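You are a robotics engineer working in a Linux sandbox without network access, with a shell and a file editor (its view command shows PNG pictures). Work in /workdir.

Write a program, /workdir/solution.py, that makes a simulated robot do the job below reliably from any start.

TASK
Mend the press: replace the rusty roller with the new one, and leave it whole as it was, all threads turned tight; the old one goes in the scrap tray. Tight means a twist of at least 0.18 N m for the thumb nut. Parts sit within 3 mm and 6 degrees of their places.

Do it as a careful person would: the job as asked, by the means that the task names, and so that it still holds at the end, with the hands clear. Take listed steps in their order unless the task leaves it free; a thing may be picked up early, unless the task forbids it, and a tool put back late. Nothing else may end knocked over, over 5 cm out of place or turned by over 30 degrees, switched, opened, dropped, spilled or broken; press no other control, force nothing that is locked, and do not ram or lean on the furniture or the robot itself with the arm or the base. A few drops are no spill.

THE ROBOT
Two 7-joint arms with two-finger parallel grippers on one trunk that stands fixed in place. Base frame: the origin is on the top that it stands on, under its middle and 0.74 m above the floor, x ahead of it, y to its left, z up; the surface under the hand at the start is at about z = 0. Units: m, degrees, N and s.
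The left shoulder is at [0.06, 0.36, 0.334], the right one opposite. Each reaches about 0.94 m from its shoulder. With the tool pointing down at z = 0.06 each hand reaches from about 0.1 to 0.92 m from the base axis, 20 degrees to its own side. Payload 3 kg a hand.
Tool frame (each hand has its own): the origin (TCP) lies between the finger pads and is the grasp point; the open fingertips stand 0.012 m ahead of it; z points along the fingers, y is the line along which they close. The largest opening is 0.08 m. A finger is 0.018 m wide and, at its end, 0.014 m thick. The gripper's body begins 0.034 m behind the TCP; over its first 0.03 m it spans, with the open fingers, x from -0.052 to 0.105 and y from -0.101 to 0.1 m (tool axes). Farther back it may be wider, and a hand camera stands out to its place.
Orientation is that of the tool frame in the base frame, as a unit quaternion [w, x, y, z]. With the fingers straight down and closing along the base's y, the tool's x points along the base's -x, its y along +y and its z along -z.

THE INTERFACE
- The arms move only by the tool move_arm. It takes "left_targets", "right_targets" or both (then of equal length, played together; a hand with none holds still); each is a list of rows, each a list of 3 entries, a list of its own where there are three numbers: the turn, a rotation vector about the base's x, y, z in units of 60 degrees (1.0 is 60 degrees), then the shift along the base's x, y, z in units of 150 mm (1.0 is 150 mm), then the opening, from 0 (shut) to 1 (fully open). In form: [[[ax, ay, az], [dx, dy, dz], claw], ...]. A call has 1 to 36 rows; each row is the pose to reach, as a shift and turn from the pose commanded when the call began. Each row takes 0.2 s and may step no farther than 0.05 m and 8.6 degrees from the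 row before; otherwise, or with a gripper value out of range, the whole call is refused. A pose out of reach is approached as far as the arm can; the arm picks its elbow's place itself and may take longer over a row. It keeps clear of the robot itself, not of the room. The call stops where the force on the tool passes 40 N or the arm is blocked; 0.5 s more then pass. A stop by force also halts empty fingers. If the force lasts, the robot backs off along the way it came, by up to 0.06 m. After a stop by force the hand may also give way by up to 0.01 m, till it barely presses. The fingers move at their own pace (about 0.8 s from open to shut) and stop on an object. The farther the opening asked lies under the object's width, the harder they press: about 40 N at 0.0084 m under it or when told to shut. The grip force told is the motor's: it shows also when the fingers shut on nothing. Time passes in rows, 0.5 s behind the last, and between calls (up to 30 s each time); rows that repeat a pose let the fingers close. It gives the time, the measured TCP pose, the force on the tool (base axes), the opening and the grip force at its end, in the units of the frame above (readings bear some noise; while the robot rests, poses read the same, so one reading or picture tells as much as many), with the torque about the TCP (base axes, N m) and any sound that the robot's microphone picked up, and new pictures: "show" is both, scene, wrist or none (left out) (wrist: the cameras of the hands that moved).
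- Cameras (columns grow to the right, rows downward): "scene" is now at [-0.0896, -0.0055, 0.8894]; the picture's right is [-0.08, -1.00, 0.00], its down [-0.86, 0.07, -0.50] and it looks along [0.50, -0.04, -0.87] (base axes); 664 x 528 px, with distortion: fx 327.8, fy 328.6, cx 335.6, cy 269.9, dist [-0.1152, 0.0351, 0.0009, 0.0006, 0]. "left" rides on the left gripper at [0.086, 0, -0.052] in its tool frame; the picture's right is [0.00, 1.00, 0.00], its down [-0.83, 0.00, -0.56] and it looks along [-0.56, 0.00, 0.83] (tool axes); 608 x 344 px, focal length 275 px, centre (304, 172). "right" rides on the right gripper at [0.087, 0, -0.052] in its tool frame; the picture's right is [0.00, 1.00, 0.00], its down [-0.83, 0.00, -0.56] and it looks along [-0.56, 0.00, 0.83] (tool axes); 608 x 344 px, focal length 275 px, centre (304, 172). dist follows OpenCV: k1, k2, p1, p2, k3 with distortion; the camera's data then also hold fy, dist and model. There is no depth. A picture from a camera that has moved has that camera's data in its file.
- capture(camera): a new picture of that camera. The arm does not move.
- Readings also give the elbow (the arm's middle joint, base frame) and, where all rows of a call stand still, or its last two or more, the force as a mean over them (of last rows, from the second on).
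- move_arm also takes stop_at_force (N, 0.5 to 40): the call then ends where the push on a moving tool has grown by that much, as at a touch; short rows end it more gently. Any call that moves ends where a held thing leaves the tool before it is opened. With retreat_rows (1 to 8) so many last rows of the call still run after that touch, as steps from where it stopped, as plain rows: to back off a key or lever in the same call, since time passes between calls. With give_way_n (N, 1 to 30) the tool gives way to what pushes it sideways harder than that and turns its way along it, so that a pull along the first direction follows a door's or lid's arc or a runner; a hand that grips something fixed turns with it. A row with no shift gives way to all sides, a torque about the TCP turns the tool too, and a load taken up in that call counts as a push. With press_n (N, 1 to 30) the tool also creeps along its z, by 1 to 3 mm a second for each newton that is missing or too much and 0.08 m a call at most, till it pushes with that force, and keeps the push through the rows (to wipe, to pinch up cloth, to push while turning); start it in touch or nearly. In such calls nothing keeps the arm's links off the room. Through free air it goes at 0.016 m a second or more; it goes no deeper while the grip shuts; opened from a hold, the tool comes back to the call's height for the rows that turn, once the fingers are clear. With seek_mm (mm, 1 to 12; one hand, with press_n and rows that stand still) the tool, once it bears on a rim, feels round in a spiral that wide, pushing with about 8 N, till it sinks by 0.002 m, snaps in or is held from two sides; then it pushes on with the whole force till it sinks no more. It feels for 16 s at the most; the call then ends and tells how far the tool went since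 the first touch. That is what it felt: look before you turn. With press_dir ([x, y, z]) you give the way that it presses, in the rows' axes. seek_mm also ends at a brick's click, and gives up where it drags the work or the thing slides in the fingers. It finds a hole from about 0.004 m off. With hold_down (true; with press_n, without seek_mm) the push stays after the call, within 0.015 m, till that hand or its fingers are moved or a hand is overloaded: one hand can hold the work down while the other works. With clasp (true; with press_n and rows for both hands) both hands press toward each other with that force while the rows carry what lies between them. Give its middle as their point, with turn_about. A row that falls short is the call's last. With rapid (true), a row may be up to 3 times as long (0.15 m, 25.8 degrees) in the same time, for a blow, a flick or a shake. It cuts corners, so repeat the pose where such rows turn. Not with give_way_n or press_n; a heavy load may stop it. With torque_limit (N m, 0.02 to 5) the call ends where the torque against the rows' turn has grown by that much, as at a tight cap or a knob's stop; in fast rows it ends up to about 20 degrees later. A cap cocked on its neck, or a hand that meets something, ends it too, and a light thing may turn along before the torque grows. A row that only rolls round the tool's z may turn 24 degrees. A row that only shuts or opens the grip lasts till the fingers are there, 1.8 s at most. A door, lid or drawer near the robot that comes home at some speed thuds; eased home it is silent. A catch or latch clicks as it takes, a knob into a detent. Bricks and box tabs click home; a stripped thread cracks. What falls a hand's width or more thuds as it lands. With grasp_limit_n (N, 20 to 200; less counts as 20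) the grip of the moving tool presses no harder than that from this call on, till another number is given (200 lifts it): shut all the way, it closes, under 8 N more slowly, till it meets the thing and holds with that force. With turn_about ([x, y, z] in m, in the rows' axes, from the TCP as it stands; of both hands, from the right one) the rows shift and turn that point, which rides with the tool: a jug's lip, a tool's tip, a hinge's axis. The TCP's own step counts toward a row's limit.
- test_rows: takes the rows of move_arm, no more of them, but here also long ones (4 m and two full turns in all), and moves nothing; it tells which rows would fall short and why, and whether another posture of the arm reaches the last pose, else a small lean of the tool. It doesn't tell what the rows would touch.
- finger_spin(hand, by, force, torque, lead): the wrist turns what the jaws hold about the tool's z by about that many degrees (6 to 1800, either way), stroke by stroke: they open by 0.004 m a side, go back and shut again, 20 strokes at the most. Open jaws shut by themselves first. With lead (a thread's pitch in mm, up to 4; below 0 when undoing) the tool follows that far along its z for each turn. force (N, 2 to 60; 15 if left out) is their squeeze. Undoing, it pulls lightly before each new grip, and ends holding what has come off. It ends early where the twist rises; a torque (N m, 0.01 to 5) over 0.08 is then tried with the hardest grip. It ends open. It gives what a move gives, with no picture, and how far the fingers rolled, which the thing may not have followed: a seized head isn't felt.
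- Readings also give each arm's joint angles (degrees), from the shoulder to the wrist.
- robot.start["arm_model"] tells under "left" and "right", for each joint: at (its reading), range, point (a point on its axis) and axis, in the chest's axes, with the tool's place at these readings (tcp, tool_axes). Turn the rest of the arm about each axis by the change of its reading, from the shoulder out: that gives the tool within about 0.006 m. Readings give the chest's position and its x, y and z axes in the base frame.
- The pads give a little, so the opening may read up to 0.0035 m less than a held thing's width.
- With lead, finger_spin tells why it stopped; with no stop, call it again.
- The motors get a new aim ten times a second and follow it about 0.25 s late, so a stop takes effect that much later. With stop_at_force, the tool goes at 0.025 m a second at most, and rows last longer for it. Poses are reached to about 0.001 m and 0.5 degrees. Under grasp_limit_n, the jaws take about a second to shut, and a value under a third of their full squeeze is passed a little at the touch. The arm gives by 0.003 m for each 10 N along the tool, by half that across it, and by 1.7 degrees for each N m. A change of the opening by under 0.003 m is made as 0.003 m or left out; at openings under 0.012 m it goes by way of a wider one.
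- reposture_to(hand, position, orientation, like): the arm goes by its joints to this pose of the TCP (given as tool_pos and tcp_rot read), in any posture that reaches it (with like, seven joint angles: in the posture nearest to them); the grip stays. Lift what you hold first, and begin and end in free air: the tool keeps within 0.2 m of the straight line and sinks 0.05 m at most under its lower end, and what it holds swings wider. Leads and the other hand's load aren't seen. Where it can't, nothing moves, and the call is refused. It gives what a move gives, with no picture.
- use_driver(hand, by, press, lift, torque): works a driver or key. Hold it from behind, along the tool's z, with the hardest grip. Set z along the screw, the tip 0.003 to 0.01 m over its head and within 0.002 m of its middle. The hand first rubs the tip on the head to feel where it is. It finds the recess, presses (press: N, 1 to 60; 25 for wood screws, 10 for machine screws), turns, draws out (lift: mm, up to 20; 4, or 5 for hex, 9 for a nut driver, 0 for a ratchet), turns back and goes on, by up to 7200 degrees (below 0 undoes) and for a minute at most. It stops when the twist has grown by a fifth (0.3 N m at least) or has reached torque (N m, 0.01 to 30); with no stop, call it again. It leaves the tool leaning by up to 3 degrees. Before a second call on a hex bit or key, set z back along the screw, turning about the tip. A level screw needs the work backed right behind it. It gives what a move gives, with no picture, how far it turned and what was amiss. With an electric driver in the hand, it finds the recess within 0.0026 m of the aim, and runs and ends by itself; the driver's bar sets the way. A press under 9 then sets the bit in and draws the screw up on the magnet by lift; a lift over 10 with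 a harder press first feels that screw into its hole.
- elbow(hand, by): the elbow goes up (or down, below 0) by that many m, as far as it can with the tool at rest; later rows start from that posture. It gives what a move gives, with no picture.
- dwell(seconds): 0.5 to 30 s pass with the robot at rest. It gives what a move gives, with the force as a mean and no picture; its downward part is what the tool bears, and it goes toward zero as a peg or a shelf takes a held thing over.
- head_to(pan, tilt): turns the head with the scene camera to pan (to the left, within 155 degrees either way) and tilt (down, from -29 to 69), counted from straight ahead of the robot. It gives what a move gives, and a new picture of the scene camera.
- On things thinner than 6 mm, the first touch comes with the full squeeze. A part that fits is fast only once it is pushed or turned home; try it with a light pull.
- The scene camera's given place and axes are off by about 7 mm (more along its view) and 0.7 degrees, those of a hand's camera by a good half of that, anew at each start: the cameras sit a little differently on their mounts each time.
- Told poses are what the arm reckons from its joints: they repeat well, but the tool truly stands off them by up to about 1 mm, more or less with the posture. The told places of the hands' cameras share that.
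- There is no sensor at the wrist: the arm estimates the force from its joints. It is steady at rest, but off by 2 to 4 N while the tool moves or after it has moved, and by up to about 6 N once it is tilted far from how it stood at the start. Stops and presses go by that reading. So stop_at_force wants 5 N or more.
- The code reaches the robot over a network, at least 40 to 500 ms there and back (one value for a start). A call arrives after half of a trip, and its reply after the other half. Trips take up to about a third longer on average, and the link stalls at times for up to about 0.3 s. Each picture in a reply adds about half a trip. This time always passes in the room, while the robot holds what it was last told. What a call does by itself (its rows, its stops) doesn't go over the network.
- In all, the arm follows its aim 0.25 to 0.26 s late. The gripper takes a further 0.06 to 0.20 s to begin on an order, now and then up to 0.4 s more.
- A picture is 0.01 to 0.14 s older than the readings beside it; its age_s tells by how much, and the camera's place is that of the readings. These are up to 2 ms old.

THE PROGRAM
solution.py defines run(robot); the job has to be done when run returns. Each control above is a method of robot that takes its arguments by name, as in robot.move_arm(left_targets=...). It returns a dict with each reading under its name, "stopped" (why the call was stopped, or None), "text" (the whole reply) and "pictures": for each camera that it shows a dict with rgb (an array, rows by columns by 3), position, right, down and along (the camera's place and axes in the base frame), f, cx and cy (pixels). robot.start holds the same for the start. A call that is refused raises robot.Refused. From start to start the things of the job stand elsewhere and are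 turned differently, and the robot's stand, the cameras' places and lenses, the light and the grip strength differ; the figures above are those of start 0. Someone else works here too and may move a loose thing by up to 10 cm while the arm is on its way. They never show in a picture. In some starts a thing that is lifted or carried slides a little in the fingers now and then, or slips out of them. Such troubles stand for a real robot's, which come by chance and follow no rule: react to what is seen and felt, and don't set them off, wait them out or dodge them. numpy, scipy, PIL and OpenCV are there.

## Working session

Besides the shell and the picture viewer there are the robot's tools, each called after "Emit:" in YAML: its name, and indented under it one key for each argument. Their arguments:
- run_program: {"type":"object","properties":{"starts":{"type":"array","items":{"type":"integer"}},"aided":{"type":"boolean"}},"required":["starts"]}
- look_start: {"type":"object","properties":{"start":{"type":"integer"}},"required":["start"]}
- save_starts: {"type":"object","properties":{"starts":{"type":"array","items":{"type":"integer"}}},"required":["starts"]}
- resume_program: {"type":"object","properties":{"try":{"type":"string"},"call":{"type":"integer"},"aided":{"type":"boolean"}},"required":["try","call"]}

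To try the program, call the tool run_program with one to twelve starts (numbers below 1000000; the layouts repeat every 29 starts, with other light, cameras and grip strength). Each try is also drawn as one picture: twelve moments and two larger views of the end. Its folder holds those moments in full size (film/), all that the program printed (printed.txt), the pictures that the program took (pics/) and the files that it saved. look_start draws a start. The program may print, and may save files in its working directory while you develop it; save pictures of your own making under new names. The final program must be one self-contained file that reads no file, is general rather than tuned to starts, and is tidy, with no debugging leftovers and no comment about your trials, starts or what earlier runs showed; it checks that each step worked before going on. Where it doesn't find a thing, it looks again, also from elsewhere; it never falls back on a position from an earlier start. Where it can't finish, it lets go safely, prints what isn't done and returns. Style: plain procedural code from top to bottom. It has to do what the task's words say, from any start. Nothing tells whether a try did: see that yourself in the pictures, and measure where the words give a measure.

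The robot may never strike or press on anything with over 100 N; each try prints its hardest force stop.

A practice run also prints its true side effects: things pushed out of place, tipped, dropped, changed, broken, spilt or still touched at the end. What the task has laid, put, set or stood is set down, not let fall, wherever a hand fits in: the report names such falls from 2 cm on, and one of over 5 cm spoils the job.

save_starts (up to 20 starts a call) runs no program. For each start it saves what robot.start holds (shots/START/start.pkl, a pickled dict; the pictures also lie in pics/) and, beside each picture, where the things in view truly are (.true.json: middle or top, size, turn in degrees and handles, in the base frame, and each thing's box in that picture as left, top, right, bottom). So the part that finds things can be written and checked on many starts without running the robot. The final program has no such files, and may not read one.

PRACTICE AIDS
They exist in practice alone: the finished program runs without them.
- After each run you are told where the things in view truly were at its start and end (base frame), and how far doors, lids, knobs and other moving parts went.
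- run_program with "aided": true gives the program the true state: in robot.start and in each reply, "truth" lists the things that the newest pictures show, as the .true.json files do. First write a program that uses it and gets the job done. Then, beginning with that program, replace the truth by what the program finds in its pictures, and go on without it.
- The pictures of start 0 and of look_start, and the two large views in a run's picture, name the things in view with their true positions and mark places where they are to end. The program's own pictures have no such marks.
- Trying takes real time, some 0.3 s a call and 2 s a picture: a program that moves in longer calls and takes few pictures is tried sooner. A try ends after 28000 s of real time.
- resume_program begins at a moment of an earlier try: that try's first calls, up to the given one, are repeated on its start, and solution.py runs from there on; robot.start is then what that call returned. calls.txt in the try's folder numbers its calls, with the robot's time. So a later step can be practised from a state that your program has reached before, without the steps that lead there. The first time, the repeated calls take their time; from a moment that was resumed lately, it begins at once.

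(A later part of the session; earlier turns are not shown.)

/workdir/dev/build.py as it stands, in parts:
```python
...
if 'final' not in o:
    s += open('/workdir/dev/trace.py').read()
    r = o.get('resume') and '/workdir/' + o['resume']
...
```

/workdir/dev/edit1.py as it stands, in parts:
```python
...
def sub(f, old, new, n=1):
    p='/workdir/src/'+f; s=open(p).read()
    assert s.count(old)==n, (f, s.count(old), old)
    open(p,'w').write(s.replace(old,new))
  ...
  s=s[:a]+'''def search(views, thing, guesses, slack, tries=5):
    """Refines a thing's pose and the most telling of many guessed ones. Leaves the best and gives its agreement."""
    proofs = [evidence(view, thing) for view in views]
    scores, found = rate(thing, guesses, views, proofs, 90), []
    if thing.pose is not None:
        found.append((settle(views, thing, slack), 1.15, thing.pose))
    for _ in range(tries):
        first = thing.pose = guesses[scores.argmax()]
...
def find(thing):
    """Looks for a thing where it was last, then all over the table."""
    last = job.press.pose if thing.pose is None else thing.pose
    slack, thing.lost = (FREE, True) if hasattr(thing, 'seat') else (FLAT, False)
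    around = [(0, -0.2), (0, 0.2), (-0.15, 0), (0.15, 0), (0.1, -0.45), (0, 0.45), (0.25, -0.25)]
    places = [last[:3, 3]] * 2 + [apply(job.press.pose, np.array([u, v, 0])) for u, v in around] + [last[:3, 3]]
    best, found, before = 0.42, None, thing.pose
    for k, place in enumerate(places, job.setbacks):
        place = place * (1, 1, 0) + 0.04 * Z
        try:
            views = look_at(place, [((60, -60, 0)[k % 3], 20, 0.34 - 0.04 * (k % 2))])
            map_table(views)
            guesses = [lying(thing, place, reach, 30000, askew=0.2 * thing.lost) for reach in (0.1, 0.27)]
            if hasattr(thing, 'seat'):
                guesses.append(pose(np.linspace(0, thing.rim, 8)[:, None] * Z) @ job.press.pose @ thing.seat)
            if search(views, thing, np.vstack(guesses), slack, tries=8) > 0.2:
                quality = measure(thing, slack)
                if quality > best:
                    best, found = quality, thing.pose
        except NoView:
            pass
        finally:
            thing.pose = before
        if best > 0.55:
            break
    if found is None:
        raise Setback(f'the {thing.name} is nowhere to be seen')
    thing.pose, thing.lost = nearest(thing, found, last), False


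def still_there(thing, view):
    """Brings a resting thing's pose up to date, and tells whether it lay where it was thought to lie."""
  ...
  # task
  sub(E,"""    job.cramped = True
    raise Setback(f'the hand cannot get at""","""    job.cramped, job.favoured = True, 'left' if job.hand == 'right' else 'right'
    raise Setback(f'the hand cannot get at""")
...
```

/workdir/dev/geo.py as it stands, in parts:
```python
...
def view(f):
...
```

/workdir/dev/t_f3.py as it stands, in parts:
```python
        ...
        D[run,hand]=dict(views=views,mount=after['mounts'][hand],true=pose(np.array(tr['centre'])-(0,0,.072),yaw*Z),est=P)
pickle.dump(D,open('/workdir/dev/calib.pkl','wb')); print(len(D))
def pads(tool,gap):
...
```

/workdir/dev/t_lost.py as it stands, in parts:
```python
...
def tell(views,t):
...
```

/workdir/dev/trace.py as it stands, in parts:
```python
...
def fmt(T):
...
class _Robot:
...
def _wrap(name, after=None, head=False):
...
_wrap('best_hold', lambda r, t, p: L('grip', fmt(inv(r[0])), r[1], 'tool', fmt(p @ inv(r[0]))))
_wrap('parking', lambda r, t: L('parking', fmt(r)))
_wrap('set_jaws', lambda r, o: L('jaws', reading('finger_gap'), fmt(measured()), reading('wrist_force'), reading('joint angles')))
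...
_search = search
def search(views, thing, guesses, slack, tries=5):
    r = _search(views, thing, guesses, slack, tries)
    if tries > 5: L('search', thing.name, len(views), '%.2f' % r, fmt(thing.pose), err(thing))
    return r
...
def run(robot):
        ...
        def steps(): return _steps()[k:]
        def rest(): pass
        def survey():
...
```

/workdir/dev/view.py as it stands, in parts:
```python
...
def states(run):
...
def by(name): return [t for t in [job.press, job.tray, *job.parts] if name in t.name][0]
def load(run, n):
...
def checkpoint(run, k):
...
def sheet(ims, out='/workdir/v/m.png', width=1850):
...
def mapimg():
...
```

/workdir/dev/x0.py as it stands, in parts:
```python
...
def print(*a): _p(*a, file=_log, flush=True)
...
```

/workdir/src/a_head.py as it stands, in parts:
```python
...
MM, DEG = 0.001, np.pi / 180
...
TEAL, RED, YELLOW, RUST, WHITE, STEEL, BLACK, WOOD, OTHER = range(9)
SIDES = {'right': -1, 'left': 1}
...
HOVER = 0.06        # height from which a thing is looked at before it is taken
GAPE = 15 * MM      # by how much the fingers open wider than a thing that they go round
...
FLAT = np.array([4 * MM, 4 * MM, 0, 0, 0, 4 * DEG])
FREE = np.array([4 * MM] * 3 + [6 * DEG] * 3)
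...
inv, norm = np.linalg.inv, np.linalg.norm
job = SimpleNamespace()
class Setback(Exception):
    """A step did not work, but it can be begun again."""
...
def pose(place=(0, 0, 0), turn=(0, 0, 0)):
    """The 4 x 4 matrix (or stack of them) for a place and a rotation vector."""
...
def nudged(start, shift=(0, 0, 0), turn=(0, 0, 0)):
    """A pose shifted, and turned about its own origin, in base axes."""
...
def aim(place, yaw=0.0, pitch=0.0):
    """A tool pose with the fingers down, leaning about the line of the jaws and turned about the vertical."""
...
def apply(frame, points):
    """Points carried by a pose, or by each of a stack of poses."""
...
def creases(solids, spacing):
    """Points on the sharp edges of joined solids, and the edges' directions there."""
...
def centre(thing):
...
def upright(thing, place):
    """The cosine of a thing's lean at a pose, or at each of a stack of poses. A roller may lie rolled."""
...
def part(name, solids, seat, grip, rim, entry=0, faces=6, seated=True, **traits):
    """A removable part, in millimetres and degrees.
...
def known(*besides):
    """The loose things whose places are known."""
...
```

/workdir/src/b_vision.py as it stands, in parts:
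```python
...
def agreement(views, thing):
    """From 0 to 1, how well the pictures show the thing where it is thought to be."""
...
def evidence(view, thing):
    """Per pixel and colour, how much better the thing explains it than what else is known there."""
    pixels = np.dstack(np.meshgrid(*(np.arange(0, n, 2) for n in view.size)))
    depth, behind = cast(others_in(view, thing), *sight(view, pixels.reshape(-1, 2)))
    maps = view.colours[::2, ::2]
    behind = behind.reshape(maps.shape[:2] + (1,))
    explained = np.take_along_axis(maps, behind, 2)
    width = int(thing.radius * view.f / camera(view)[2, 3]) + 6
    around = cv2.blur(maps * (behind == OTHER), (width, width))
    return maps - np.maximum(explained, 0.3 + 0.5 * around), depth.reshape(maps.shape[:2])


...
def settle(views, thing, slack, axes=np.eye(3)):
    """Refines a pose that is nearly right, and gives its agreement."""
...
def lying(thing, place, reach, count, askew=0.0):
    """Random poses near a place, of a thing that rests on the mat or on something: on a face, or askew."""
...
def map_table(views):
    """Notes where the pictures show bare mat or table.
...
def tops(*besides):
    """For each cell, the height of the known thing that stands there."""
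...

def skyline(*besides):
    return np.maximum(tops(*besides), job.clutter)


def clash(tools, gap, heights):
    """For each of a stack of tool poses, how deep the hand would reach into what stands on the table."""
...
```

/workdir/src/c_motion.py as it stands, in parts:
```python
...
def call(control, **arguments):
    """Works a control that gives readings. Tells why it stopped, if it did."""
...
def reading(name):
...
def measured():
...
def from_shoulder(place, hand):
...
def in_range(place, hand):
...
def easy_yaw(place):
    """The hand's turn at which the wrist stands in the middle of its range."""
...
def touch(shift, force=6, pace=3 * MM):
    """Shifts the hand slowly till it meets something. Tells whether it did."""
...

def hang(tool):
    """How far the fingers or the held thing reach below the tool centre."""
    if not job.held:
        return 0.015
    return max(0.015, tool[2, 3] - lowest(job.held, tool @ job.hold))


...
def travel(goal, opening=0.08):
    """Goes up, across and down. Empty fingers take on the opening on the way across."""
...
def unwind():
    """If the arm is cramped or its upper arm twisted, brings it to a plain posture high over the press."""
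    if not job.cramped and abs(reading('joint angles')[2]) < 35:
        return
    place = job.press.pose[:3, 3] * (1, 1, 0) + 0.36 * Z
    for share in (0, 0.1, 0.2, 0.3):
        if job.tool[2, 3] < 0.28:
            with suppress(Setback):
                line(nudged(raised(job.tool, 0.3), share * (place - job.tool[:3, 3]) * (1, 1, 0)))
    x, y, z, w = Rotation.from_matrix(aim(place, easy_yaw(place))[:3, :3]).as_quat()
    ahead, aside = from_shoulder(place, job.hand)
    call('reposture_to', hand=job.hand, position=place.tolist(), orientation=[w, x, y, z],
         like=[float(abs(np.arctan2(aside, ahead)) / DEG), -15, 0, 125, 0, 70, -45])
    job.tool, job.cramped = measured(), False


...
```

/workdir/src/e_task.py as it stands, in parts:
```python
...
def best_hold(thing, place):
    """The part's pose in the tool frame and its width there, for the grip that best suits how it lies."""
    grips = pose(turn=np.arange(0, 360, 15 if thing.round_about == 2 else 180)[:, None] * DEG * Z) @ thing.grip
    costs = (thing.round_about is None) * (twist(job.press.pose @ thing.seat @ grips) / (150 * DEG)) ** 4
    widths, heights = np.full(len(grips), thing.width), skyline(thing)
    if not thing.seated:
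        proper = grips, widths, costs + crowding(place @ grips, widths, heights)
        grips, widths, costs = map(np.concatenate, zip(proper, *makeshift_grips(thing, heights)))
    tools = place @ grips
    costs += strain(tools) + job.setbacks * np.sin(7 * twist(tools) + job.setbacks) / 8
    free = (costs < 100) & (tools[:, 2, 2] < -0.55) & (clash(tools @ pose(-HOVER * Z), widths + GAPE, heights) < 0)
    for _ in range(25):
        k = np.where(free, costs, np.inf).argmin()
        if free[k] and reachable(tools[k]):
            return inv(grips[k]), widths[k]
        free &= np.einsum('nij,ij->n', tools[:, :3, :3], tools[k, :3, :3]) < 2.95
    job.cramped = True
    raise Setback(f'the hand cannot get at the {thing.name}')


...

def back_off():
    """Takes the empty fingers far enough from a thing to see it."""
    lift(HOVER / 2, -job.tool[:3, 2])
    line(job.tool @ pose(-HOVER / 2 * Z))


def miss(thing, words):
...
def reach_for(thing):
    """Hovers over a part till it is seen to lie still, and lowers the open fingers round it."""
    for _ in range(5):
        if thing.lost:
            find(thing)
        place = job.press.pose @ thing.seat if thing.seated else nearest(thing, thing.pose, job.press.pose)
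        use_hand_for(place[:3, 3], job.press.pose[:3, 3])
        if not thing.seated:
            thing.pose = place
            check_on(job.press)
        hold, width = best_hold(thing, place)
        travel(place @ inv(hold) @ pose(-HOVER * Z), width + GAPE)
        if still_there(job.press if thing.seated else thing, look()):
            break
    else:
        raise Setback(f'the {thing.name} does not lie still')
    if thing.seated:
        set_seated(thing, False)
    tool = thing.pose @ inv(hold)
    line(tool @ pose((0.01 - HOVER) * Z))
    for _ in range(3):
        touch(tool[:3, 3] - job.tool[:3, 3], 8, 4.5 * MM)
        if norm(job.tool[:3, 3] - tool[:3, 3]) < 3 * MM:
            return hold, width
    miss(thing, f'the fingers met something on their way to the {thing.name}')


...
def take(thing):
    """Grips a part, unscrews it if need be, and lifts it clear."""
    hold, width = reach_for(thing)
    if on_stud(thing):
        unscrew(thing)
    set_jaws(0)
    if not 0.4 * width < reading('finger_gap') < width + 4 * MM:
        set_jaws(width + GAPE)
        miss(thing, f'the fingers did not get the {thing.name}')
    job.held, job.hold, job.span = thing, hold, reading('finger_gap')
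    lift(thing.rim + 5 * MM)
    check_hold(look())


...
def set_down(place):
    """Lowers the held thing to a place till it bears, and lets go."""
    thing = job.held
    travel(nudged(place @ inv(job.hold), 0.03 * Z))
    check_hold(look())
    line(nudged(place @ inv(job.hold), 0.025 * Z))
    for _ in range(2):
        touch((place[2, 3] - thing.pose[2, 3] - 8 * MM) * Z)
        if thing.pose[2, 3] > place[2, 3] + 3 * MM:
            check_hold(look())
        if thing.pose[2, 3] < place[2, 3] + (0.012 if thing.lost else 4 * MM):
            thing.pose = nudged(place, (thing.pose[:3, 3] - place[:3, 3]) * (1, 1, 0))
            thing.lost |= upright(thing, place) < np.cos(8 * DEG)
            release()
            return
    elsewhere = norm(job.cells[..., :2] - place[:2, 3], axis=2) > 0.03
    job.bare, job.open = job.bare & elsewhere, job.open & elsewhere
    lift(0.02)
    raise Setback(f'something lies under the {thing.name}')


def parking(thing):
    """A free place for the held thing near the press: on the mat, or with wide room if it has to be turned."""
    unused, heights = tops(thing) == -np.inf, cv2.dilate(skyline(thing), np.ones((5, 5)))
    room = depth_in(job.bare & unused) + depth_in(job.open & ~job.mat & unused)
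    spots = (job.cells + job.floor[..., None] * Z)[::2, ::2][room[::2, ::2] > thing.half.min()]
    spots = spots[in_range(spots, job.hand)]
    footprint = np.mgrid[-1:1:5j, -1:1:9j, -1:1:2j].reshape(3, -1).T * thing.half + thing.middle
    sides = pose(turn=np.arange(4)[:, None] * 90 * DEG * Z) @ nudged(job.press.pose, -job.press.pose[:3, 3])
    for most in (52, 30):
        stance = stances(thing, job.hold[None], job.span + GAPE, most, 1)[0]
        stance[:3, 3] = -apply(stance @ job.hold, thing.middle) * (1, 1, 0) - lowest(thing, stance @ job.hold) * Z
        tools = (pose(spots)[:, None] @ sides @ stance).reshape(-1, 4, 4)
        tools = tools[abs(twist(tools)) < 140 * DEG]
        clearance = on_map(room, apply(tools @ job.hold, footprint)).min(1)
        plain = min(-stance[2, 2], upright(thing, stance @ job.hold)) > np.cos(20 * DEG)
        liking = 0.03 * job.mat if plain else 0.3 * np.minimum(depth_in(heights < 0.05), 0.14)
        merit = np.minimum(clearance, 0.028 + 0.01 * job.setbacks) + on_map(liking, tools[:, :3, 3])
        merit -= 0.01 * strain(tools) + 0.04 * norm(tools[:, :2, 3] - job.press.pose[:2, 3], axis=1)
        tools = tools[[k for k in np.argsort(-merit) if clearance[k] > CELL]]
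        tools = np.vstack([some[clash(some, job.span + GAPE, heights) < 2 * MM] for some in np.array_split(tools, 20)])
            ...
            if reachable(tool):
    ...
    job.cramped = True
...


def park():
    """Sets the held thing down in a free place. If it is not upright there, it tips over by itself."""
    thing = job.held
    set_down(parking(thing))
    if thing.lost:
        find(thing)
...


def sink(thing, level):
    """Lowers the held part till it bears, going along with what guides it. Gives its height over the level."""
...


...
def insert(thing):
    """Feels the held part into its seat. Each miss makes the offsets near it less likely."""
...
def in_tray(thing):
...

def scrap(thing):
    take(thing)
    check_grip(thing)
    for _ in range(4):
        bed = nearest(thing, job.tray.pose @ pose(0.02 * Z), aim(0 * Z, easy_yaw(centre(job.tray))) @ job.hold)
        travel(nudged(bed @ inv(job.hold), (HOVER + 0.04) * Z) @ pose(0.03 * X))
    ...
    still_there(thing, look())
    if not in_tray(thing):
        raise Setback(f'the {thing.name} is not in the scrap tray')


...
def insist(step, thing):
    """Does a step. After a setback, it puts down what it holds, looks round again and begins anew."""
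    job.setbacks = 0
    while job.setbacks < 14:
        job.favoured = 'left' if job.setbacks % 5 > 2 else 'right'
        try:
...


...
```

View /workdir/v/m.png

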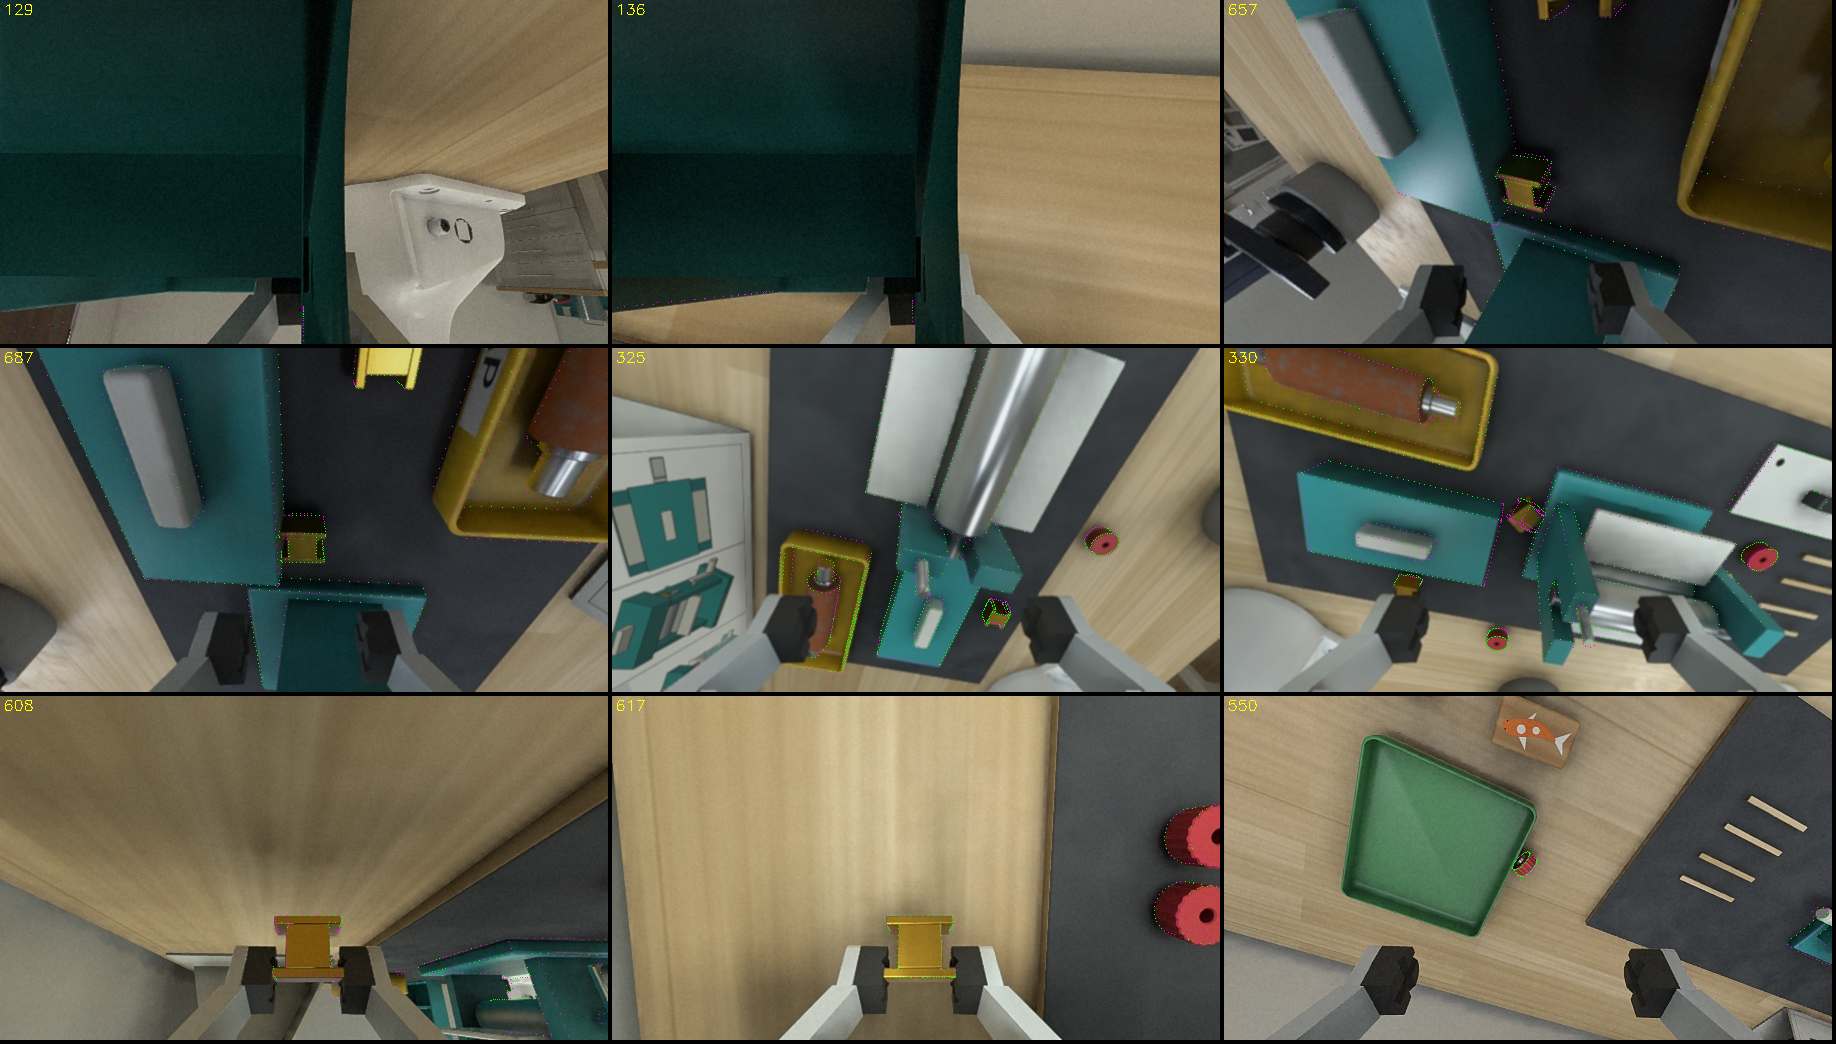

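```bash
cd /workdir && cp -r src dev/src_v24 && cat > /tmp/e.py <<'EOF'
import sys; sys.path.insert(0,'/workdir/dev')
from edit1 import *
# (a) tolerance
sub(E,"""        if thing.pose[2, 3] < place[2, 3] + (0.012 if thing.lost else 4 * MM):
            thing.pose = nudged(place, (thing.pose[:3, 3] - place[:3, 3]) * (1, 1, 0))
            thing.lost |= upright(thing, place) < np.cos(8 * DEG)
""","""        thing.lost |= upright(thing, place) < np.cos(8 * DEG)
        if thing.pose[2, 3] < place[2, 3] + (0.016 if thing.lost else 4 * MM):
            thing.pose = nudged(place, (thing.pose[:3, 3] - place[:3, 3]) * (1, 1, 0))
""")
# (b) unwind
s=open('/workdir/src/'+C).read()
a,b=s.index("    x, y, z, w = Rotation.from_matrix(aim(place"),s.index('def rest(')
s=s[:a]+'''    for shift in ((0, 0, 0), (0, 0, 0.1), (0.1, 0.15, 0.05), (0, 0.15, 0.15)):
        goal = place + np.array(shift) * (1, SIDES[job.hand], 1)
        x, y, z, w = Rotation.from_matrix(aim(goal, easy_yaw(goal))[:3, :3]).as_quat()
        ahead, aside = from_shoulder(goal, job.hand)
        with suppress(Setback):
            call('reposture_to', hand=job.hand, position=goal.tolist(), orientation=[w, x, y, z],
                 like=[float(abs(np.arctan2(aside, ahead)) / DEG), -15, 0, 125, 0, 70, -45])
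            job.tool, job.cramped = measured(), False
            return


'''+s[b:]
open('/workdir/src/'+C,'w').write(s)
# (d) creep, relaxed clutter
sub(C,'''def hang(tool):''','''def creep(goal):
    """Shifts the hand slowly to a pose nearby. Tells whether it got there."""
    for _ in range(3):
        if norm(goal[:3, 3] - job.tool[:3, 3]) > 3 * MM:
            touch(goal[:3, 3] - job.tool[:3, 3], 8, 4.5 * MM)
    return norm(goal[:3, 3] - job.tool[:3, 3]) < 3 * MM


def hang(tool):''')
sub(B,'''def skyline(*besides):
    return np.maximum(tops(*besides), job.clutter)
''','''def skyline(thing, daring=0):
    """For each cell, the height of what stands there besides a thing. With daring, unknown things count as lower."""
    clutter = np.where(job.clutter < 1, job.floor + (job.clutter - job.floor) / 2 ** daring, job.clutter)
    return np.maximum(tops(thing), clutter)
''')
sub(E,"np.full(len(grips), thing.width), skyline(thing)","np.full(len(grips), thing.width), skyline(thing, job.hindered // 2)")
sub(E,"""    job.cramped = True
    raise Setback(f'the hand cannot get at""","""    job.cramped, job.hindered = True, job.hindered + 1
    raise Setback(f'the hand cannot get at""")
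sub(E,"""        travel(place @ inv(hold) @ pose(-HOVER * Z), width + GAPE)
        if still_there(""","""        over = place @ inv(hold) @ pose(-HOVER * Z)
        travel(nudged(over, clash(over[None], width + GAPE, job.clutter).clip(0) * Z), width + GAPE)
        if not creep(over):
            miss(thing, f'the hand met something over the {thing.name}')
        if still_there(""")
sub(E,"""    for _ in range(3):
        touch(tool[:3, 3] - job.tool[:3, 3], 8, 4.5 * MM)
        if norm(job.tool[:3, 3] - tool[:3, 3]) < 3 * MM:
            return hold, width
    miss(thing, f'the fingers met something on their way to the {thing.name}')
""","""    if not creep(tool):
        job.hindered += 1
        miss(thing, f'the fingers met something on their way to the {thing.name}')
    return hold, width
""")
sub(E,"""    back_off()
    thing.lost = True
    raise Setback(words)""","""    thing.lost = not thing.seated
    back_off()
    raise Setback(words)""")
sub(E,"job.held, job.hold, job.span = thing, hold, reading('finger_gap')","job.held, job.hold, job.span, job.hindered = thing, hold, reading('finger_gap'), 0")
# (c) make room
sub(E,"def parking(thing):","def parking(thing, shunned):")
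sub(E,"""    spots = spots[in_range(spots, job.hand)]
""","""    spots = spots[in_range(spots, job.hand)]
    for other in shunned:
        spots = spots[norm(spots - centre(other), axis=1) > other.radius + thing.radius + 0.1]
""")
sub(E,'''def park():
    """Sets the held thing down in a free place. If it is not upright there, it tips over by itself."""
    thing = job.held
    set_down(parking(thing))
''','''def park(*shunned):
    """Sets the held thing down in a free place, far from any shunned thing. If not upright, it tips over there."""
    thing = job.held
    set_down(parking(thing, shunned))
''')
sub(E,'''def sink(thing, level):''','''def make_room(thing):
    """Moves the nearest loose part away from one that the hand cannot get at."""
    others = [other for other in known(thing, job.press, job.tray) if not in_tray(other)]
    gaps = [norm(apply(other.pose, other.creases[0]) - centre(thing), axis=1).min() for other in others]
    if min(gaps, default=1) < thing.radius + 0.05:
        take(others[np.argmin(gaps)])
        park(thing)


def sink(thing, level):''')
sub(E,"""    job.setbacks = 0
    while job.setbacks < 14:
""","""    job.setbacks = job.hindered = 0
    while job.setbacks < 18:
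""")
sub(E,"""            if thing.lost:
                find(thing)
            return step(thing)""","""            for part in job.parts:
                if part.lost:
                    find(part)
            if job.hindered % 2 and not thing.seated:
                make_room(thing)
            return step(thing)""")
# (f)
sub(E,"""def scrap(thing):
    take(thing)
""","""def scrap(thing):
    if not thing.seated and in_tray(thing):
        return
    take(thing)
""")
sub(E,"""    if not in_tray(thing):
        scrap(thing)
""","""    scrap(thing)
""")
# (e)
sub(B,"""    explained = np.take_along_axis(maps, behind, 2)
""","""    explained = np.take_along_axis(maps, behind, 2) * np.where(np.arange(OTHER + 1) == STEEL, 0.6, 1)
""")
sub(B,'''    """Per pixel and colour, how much better the thing explains it than what else is known there."""''',
'''    """Per pixel and colour, how much better the thing explains it than what else is known there.

    Bright steel looks like much of the press, so it keeps some credit in front of it.
    """''')
sub(B,"def search(views, thing, guesses, slack, tries=5):","def search(views, thing, guesses, slack, tries=5, hunches=()):")
sub(B,"""Refines a thing's pose and the most telling of many guessed ones. Leaves the best and gives its agreement.""","""Refines a thing's pose, hunches, and the most telling of many guesses. Keeps the best, gives its agreement.""")
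sub(B,"""    if thing.pose is not None:
        found.append((settle(views, thing, slack), 1.1, thing.pose))
""","""    for thing.pose in [thing.pose, *hunches]:
        if thing.pose is not None:
            found.append((settle(views, thing, slack), 1.1, thing.pose))
""")
sub(D,"""            if hasattr(thing, 'seat'):
                guesses.append(pose(np.linspace(0, thing.rim, 8)[:, None] * Z) @ job.press.pose @ thing.seat)
            if search(views, thing, np.vstack(guesses), slack, tries=8) > 0.2:
""","""            if search(views, thing, np.vstack(guesses), slack, 8, hunches) > 0.2:
""")
sub(D,"""    slack, thing.lost = (FREE, True) if hasattr(thing, 'seat') else (FLAT, False)
""","""    slack, hunches, thing.lost = FLAT, [], hasattr(thing, 'seat')
    if thing.lost:
        slack, hunches = FREE, pose(np.linspace(0, thing.rim, 4)[:, None] * Z) @ job.press.pose @ thing.seat
""")
s=open('/workdir/dev/trace.py').read()
s=s.replace("def search(views, thing, guesses, slack, tries=5):\n    r = _search(views, thing, guesses, slack, tries)","def search(views, thing, guesses, slack, tries=5, hunches=()):\n    r = _search(views, thing, guesses, slack, tries, hunches)")
s=s.replace("_wrap('parking', lambda r, t:","_wrap('make_room', None, True)\n_wrap('parking', lambda r, t, s:")
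open('/workdir/dev/trace.py','w').write(s)
EOF
python3 /tmp/e.py; cat dev/t_lost.py; grep -n "^def part\|part in\| part\b" src/*.py | head -20
```

```text
"""offline test of the close-up search on recorded pictures of lost things"""
import sys, re, time, os
import view
from view import *
N={'cover': 'top cover', 'plate': 'top plate', 'nut': 'thumb nut', 'block': 'bearing block', 'tray':'scrap tray'}
def cases(pattern):
    for f in sorted(glob.glob('/workdir/runs/%s/log.txt'%pattern)):
        run=f.split('/')[-2]; step=0
        for l in open(f):
            m=re.search(r'===== (\d+)',l)
            if m: step=int(m.group(1))
            m=re.search(r'#(\d+) +search (.*) 3 (\d\.\d\d) ',l)
            if m and 'press' not in m.group(2): yield run,int(m.group(1)),m.group(2),step
def setup(run,n,name,step):
    checkpoint(run,step); S=list(states(run)); k=S.index(n)
    views=[load(run,m) for m in S[k-2:k+1]]; t=by(name); job.random=np.random.default_rng(1)
    return views,t
def truth(views,t):
    c=[x for v in views[::-1] for x in (v.truth or []) if x['name']==N.get(t.name.split()[-1],t.name) and 'centre' in x]
    return min(c,key=lambda x:norm(x['centre']-centre(t))) if c else None
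def tell(views,t):
    x=truth(views,t)
    if x is None: return 'T?'
    return 'err(%5.1f %5.1f %5.1f) tilt %3.0f/%3.0f'%(*((centre(t)-x['centre'])*1e3),x.get('tilt',0),np.degrees(np.arccos(np.clip(t.pose[2,2],-1,1))))
if __name__=='__main__':
    for c in cases(sys.argv[1]):
        if len(sys.argv)>2 and sys.argv[2] not in c[2]: continue
        views,t=setup(*c); view.look_at=lambda *a: views; view.map_table=lambda v: None; t.lost=True; t0=time.process_time()
        q=measure(t,FREE); print(c[0][4:],c[1],c[2][-12:],'q %.2f'%q,tell(views,t),'%.0fs'%(time.process_time()-t0),flush=True)
src/a_head.py:225:def part(name, solids, seat, grip, rim, entry=0, faces=6, seated=True, **traits):
src/a_head.py:226:    """A removable part, in millimetres and degrees.
src/a_head.py:241:    return part(name, solids, (0, 0, 93), (3, 90, 32), 40, faces=1, seated=seated, round_about=1)
src/a_head.py:271:    job.cover = part('cover', cover, (0, 0, 122), (46, 90, 14), 25)
src/a_head.py:272:    job.plate = part('top plate', plate, (0, 0, 122.5), (21.5, 90, 14), 22)
src/a_head.py:284:    """Makes a part a piece of the press, or a thing of its own again."""
src/c_motion.py:66:def part_way(start, way, shares):
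src/e_task.py:17:    """Centres grips on a part. Gives them, its widths there, and the share of the pads that bears on it."""
src/e_task.py:34:    """Those of many grips that can hold a part where it lies, its widths there, and their costs.
src/e_task.py:36:    The cheapest let the hand turn the part most of the way upright. Only a small part may be taken askew.
src/e_task.py:50:    """Grips for a part that lies badly, with widths and costs: random ones, then more near the best of them."""
src/e_task.py:69:    """The part's pose in the tool frame and its width there, for the grip that best suits how it lies."""
src/e_task.py:111:    """Hovers over a part till it is seen to lie still, and lowers the open fingers round it."""
src/e_task.py:154:    """Grips a part, unscrews it if need be, and lifts it clear."""
src/e_task.py:234:    """Moves the nearest loose part away from one that the hand cannot get at."""
src/e_task.py:243:    """Lowers the held part till it bears, going along with what guides it. Gives its height over the level."""
src/e_task.py:258:    """Makes sure that the held part sits in the fingers as the work on the press needs it."""
src/e_task.py:265:    """Brings the held part over its seat, measures both again where they can be seen, and gives the seat."""
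src/e_task.py:284:    """Feels the held part into its seat. Each miss makes the offsets near it less likely."""
src/e_task.py:389:            for part in job.parts:
```

```bash
cd /workdir && sed -i 's/            for part in job.parts:/            for other in job.parts:/; s/                if part.lost:/                if other.lost:/; s/                    find(part)/                    find(other)/' src/e_task.py && cat > dev/t_first.py <<'EOF'
"""offline: the first wide look of find on recorded pictures"""
from t_lost import *
def firsts(pattern):
    for f in sorted(glob.glob('/workdir/runs/%s/log.txt'%pattern)):
        run=f.split('/')[-2]; step=0; fresh=False
        for l in open(f):
            m=re.search(r'===== (\d+)',l)
            if m: step=int(m.group(1))
            if 'slipped' in l: fresh=True
            m=re.search(r'#(\d+) +search (.*) 1 (\d\.\d\d) ',l)
            if m and fresh: fresh=False; yield run,int(m.group(1)),m.group(2),step,m.group(3)
for run,n,name,step,q0 in firsts(sys.argv[1]):
    if sys.argv[2] not in name: continue
    checkpoint(run,step); v=load(run,n); t=by(name); t.lost=True; job.random=np.random.default_rng(1); job.held=None
    place=t.pose[:3,3]*(1,1,0)+.04*Z; map_table([v])
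    g=np.vstack([lying(t,place,r,30000,askew=.2) for r in (.1,.27)])
    hunches=pose(np.linspace(0, t.rim, 4)[:, None] * Z) @ job.press.pose @ t.seat
    hq=[]; p=t.pose
    for t.pose in hunches: hq.append('%.2f'%settle([v],t,FREE))
    t.pose=p; q=search([v],t,g,FREE,8,hunches)
    print(run[4:],n,name[-12:],q0,'q %.2f'%q,tell([v],t),fmt(t.pose),hq,flush=True)
EOF
cd dev; timeout 560 python3 t_first.py '024*' roller
```

```text
start40 230 rusty roller 0.77 q 0.77 err(  0.3   0.2  -1.5) tilt  11/  2 [305.3 -50.8 100.5|0.3 0.2 2.4] ['0.76', '0.52', '0.51', '0.45']
start40 285 new roller 0.20 q 0.21 err(-157.0 -35.8 -11.1) tilt  12/  1 [99.0 -325.8 13.9|38.5 0.9 -1.1] ['0.46', '0.51', '0.46', '0.31']
start44 256 rusty roller 0.68 q 0.67 err(  1.3  -0.4  -0.4) tilt  10/  1 [391.3 180.6 28.6|0.3 0.5 1.2] ['0.00', '0.00', '0.00', '0.00']
start44 346 new roller 0.48 q 0.80 err(  0.7   0.6  -1.1) tilt  11/  2 [304.7 -49.4 100.9|-0.1 -2.0 -0.2] ['0.78', '0.70', '0.27', '0.21']
start48 231 rusty roller 0.78 q 0.78 err(  0.0  -0.3   1.2) tilt  10/  2 [439.0 180.7 30.2|-4.6 -1.6 1.1] ['0.00', '0.00', '0.00', '0.00']
start48 436 new roller 0.52 q 0.84 err( -0.5   0.4  -0.6) tilt  11/  1 [354.5 -50.6 101.4|0.2 0.2 -0.6] ['0.84', '0.81', '0.23', '0.22']
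start50 411 new roller 0.53 q 0.80 err(  0.2   0.5  -1.1) tilt  11/  1 [304.2 -0.5 100.9|-0.2 0.3 -0.4] ['0.80', '0.80', '0.27', '0.49']
start53 373 rusty roller 0.74 q 0.75 err(  0.5  -0.1  -2.4) tilt  11/  3 [305.5 -1.1 99.6|0.7 0.3 3.0] ['0.75', '0.71', '0.51', '0.46']
start53 439 new roller 0.59 q 0.81 err( -0.8   0.4  -1.5) tilt  11/  5 [304.2 -0.6 100.5|0.0 -4.9 -0.2] ['0.82', '0.82', '0.65', '0.24']
```

```bash
cd /workdir && cat > dev/t_block.py <<'EOF'
from t_lost import *
view.reachable=lambda g: True
deg=lambda c: np.degrees(np.arccos(np.clip(c,-1,1)))
def at(run,step,n):
    checkpoint(run,step); S=states(run); ck=pickle.load(open('/workdir/runs/%s/ck%02d.pkl'%(run,step),'rb'))[0]
    vs=[load(run,k) for k in S if ck<k<=n and not S[k]['held']][-5:]; load(run,n); h=job.held; job.held=None; map_table(vs); job.held=h
    job.reply=pickle.load(open('/workdir/shots/0/start.pkl','rb')); job.random=np.random.default_rng(1); job.hindered=0
def grip(t):
    try:
        h,w=best_hold(t,t.pose); tool=t.pose@inv(h); return 'w%.0f %s clash %.1f / %.1f'%(w*1e3,fmt(tool),clash(tool[None],w+GAPE,skyline(t))[0]*1e3,clash(tool[None],w+GAPE,skyline(t,5))[0]*1e3)
    except Setback as e: return str(e)
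if __name__=='__main__':
    at('024_start46',14,554); t=by('right thumb')
    for k in (0,2,4,6): job.hindered=k; print(k,grip(t))
    for run,n in (('024_start43',334),('024_start50',687)):
        at(run,10,n); t=by('left bearing'); print(grip(t))
        view.take=lambda o: (print('move',o.name),setattr(o,'pose',None)); view.park=lambda *a: None
        make_room(t); print(grip(t))
    at('024_start53',10,608); t=job.held; job.span=.0234; job.setbacks=3
    def r(g): print('  try',fmt(g),'wrist dist %.2f'%norm(from_shoulder(g[:3,3]-.2*g[:3,2],job.hand))); return False
    view.reachable=r
    try: parking(t,())
    except Setback: pass
    sheet([cv2.resize(mapimg()[40:260,40:410],None,fx=3,fy=3,interpolation=0)])
EOF
cd dev; timeout 560 python3 t_block.py
```

```text
0 the hand cannot get at the right thumb nut
2 w28 [451.8 -398.3 17.7|-90.8 -47.9 179.9] clash 89.2 / -1.3
4 w28 [451.2 -399.5 19.0|84.8 15.3 174.5] clash 194.0 / -1.4
6 w28 [451.0 -402.9 18.6|88.7 4.0 173.3] clash 198.0 / -1.5
the hand cannot get at the left bearing block
move cover
w30 [317.2 97.4 25.7|-92.3 -51.7 -173.3] clash 11.2 / 11.2
w30 [284.9 121.5 27.4|87.8 7.4 -151.1] clash 14.1 / 14.1
move cover
w24 [281.7 128.0 24.4|91.2 -0.9 -176.0] clash -1.3 / -1.3
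  try [524.0 -180.0 20.4|-0.2 -50.0 180.0] wrist dist 0.36
  try [524.0 -188.0 20.4|-0.2 -50.0 180.0] wrist dist 0.36
  try [524.0 -236.0 20.4|-0.2 -50.0 180.0] wrist dist 0.33
  try [532.0 -252.0 20.4|-0.2 -50.0 180.0] wrist dist 0.34
  try [540.0 -284.0 20.4|-0.2 -50.0 180.0] wrist dist 0.34
  try [572.0 -212.0 20.4|-0.2 -50.0 180.0] wrist dist 0.39
  try [184.0 400.0 20.4|-90.2 -50.0 -180.0] wrist dist 0.92
  try [-36.0 172.0 20.4|-0.2 -50.0 180.0] wrist dist 0.59
  try [-188.0 196.0 20.4|-0.2 -50.0 180.0] wrist dist 0.69
  try [-192.0 168.0 20.4|89.8 -50.0 -180.0] wrist dist 0.45
  try [-176.0 64.0 20.4|-90.2 -50.0 -180.0] wrist dist 0.62
  try [-128.0 -48.0 20.4|89.8 -50.0 -180.0] wrist dist 0.25
  try [520.0 -171.6 25.2|-90.2 -29.0 -180.0] wrist dist 0.54
  try [519.6 -76.0 25.2|-0.2 -29.0 180.0] wrist dist 0.46
  try [519.6 -100.0 25.2|-0.2 -29.0 180.0] wrist dist 0.45
  try [519.6 -140.0 25.2|-0.2 -29.0 180.0] wrist dist 0.42
  try [536.0 -203.6 25.2|-90.2 -29.0 -180.0] wrist dist 0.54
  try [519.6 -236.0 25.2|-0.2 -29.0 180.0] wrist dist 0.38
  try [543.6 -172.0 25.2|-0.2 -29.0 180.0] wrist dist 0.43
  try [216.0 412.4 25.2|-90.2 -29.0 -180.0] wrist dist 0.88
  try [503.6 -332.0 25.2|-0.2 -29.0 180.0] wrist dist 0.35
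  try [471.6 -236.0 25.2|-0.2 -29.0 180.0] wrist dist 0.34
  try [96.0 171.6 25.2|89.8 -29.0 -180.0] wrist dist 0.44
  try [-176.4 124.0 25.2|-0.2 -29.0 180.0] wrist dist 0.59
  try [-168.4 228.0 25.2|-0.2 -29.0 180.0] wrist dist 0.67
  try [-144.0 203.6 25.2|89.8 -29.0 -180.0] wrist dist 0.51
  try [-184.0 76.4 25.2|-90.2 -29.0 -180.0] wrist dist 0.59
  try [-72.4 76.0 25.2|-0.2 -29.0 180.0] wrist dist 0.49Traceback (most recent call last):
  File "/workdir/dev/t_block.py", line 24, in <module>
    sheet([cv2.resize(mapimg()[40:260,40:410],None,fx=3,fy=3,interpolation=0)])
                      ~~~~~~^^
  File "/workdir/dev/view.py", line 55, in mapimg
    h = np.clip(skyline() / 0.27 * 255, 0, 255).astype(np.uint8); im = np.dstack([h, h, h]); im[job.bare] = (0, 0, 120); im[job.open & ~job.bare, 1] += 60
                ~~~~~~~^^
TypeError: skyline() missing 1 required positional argument: 'thing'
```

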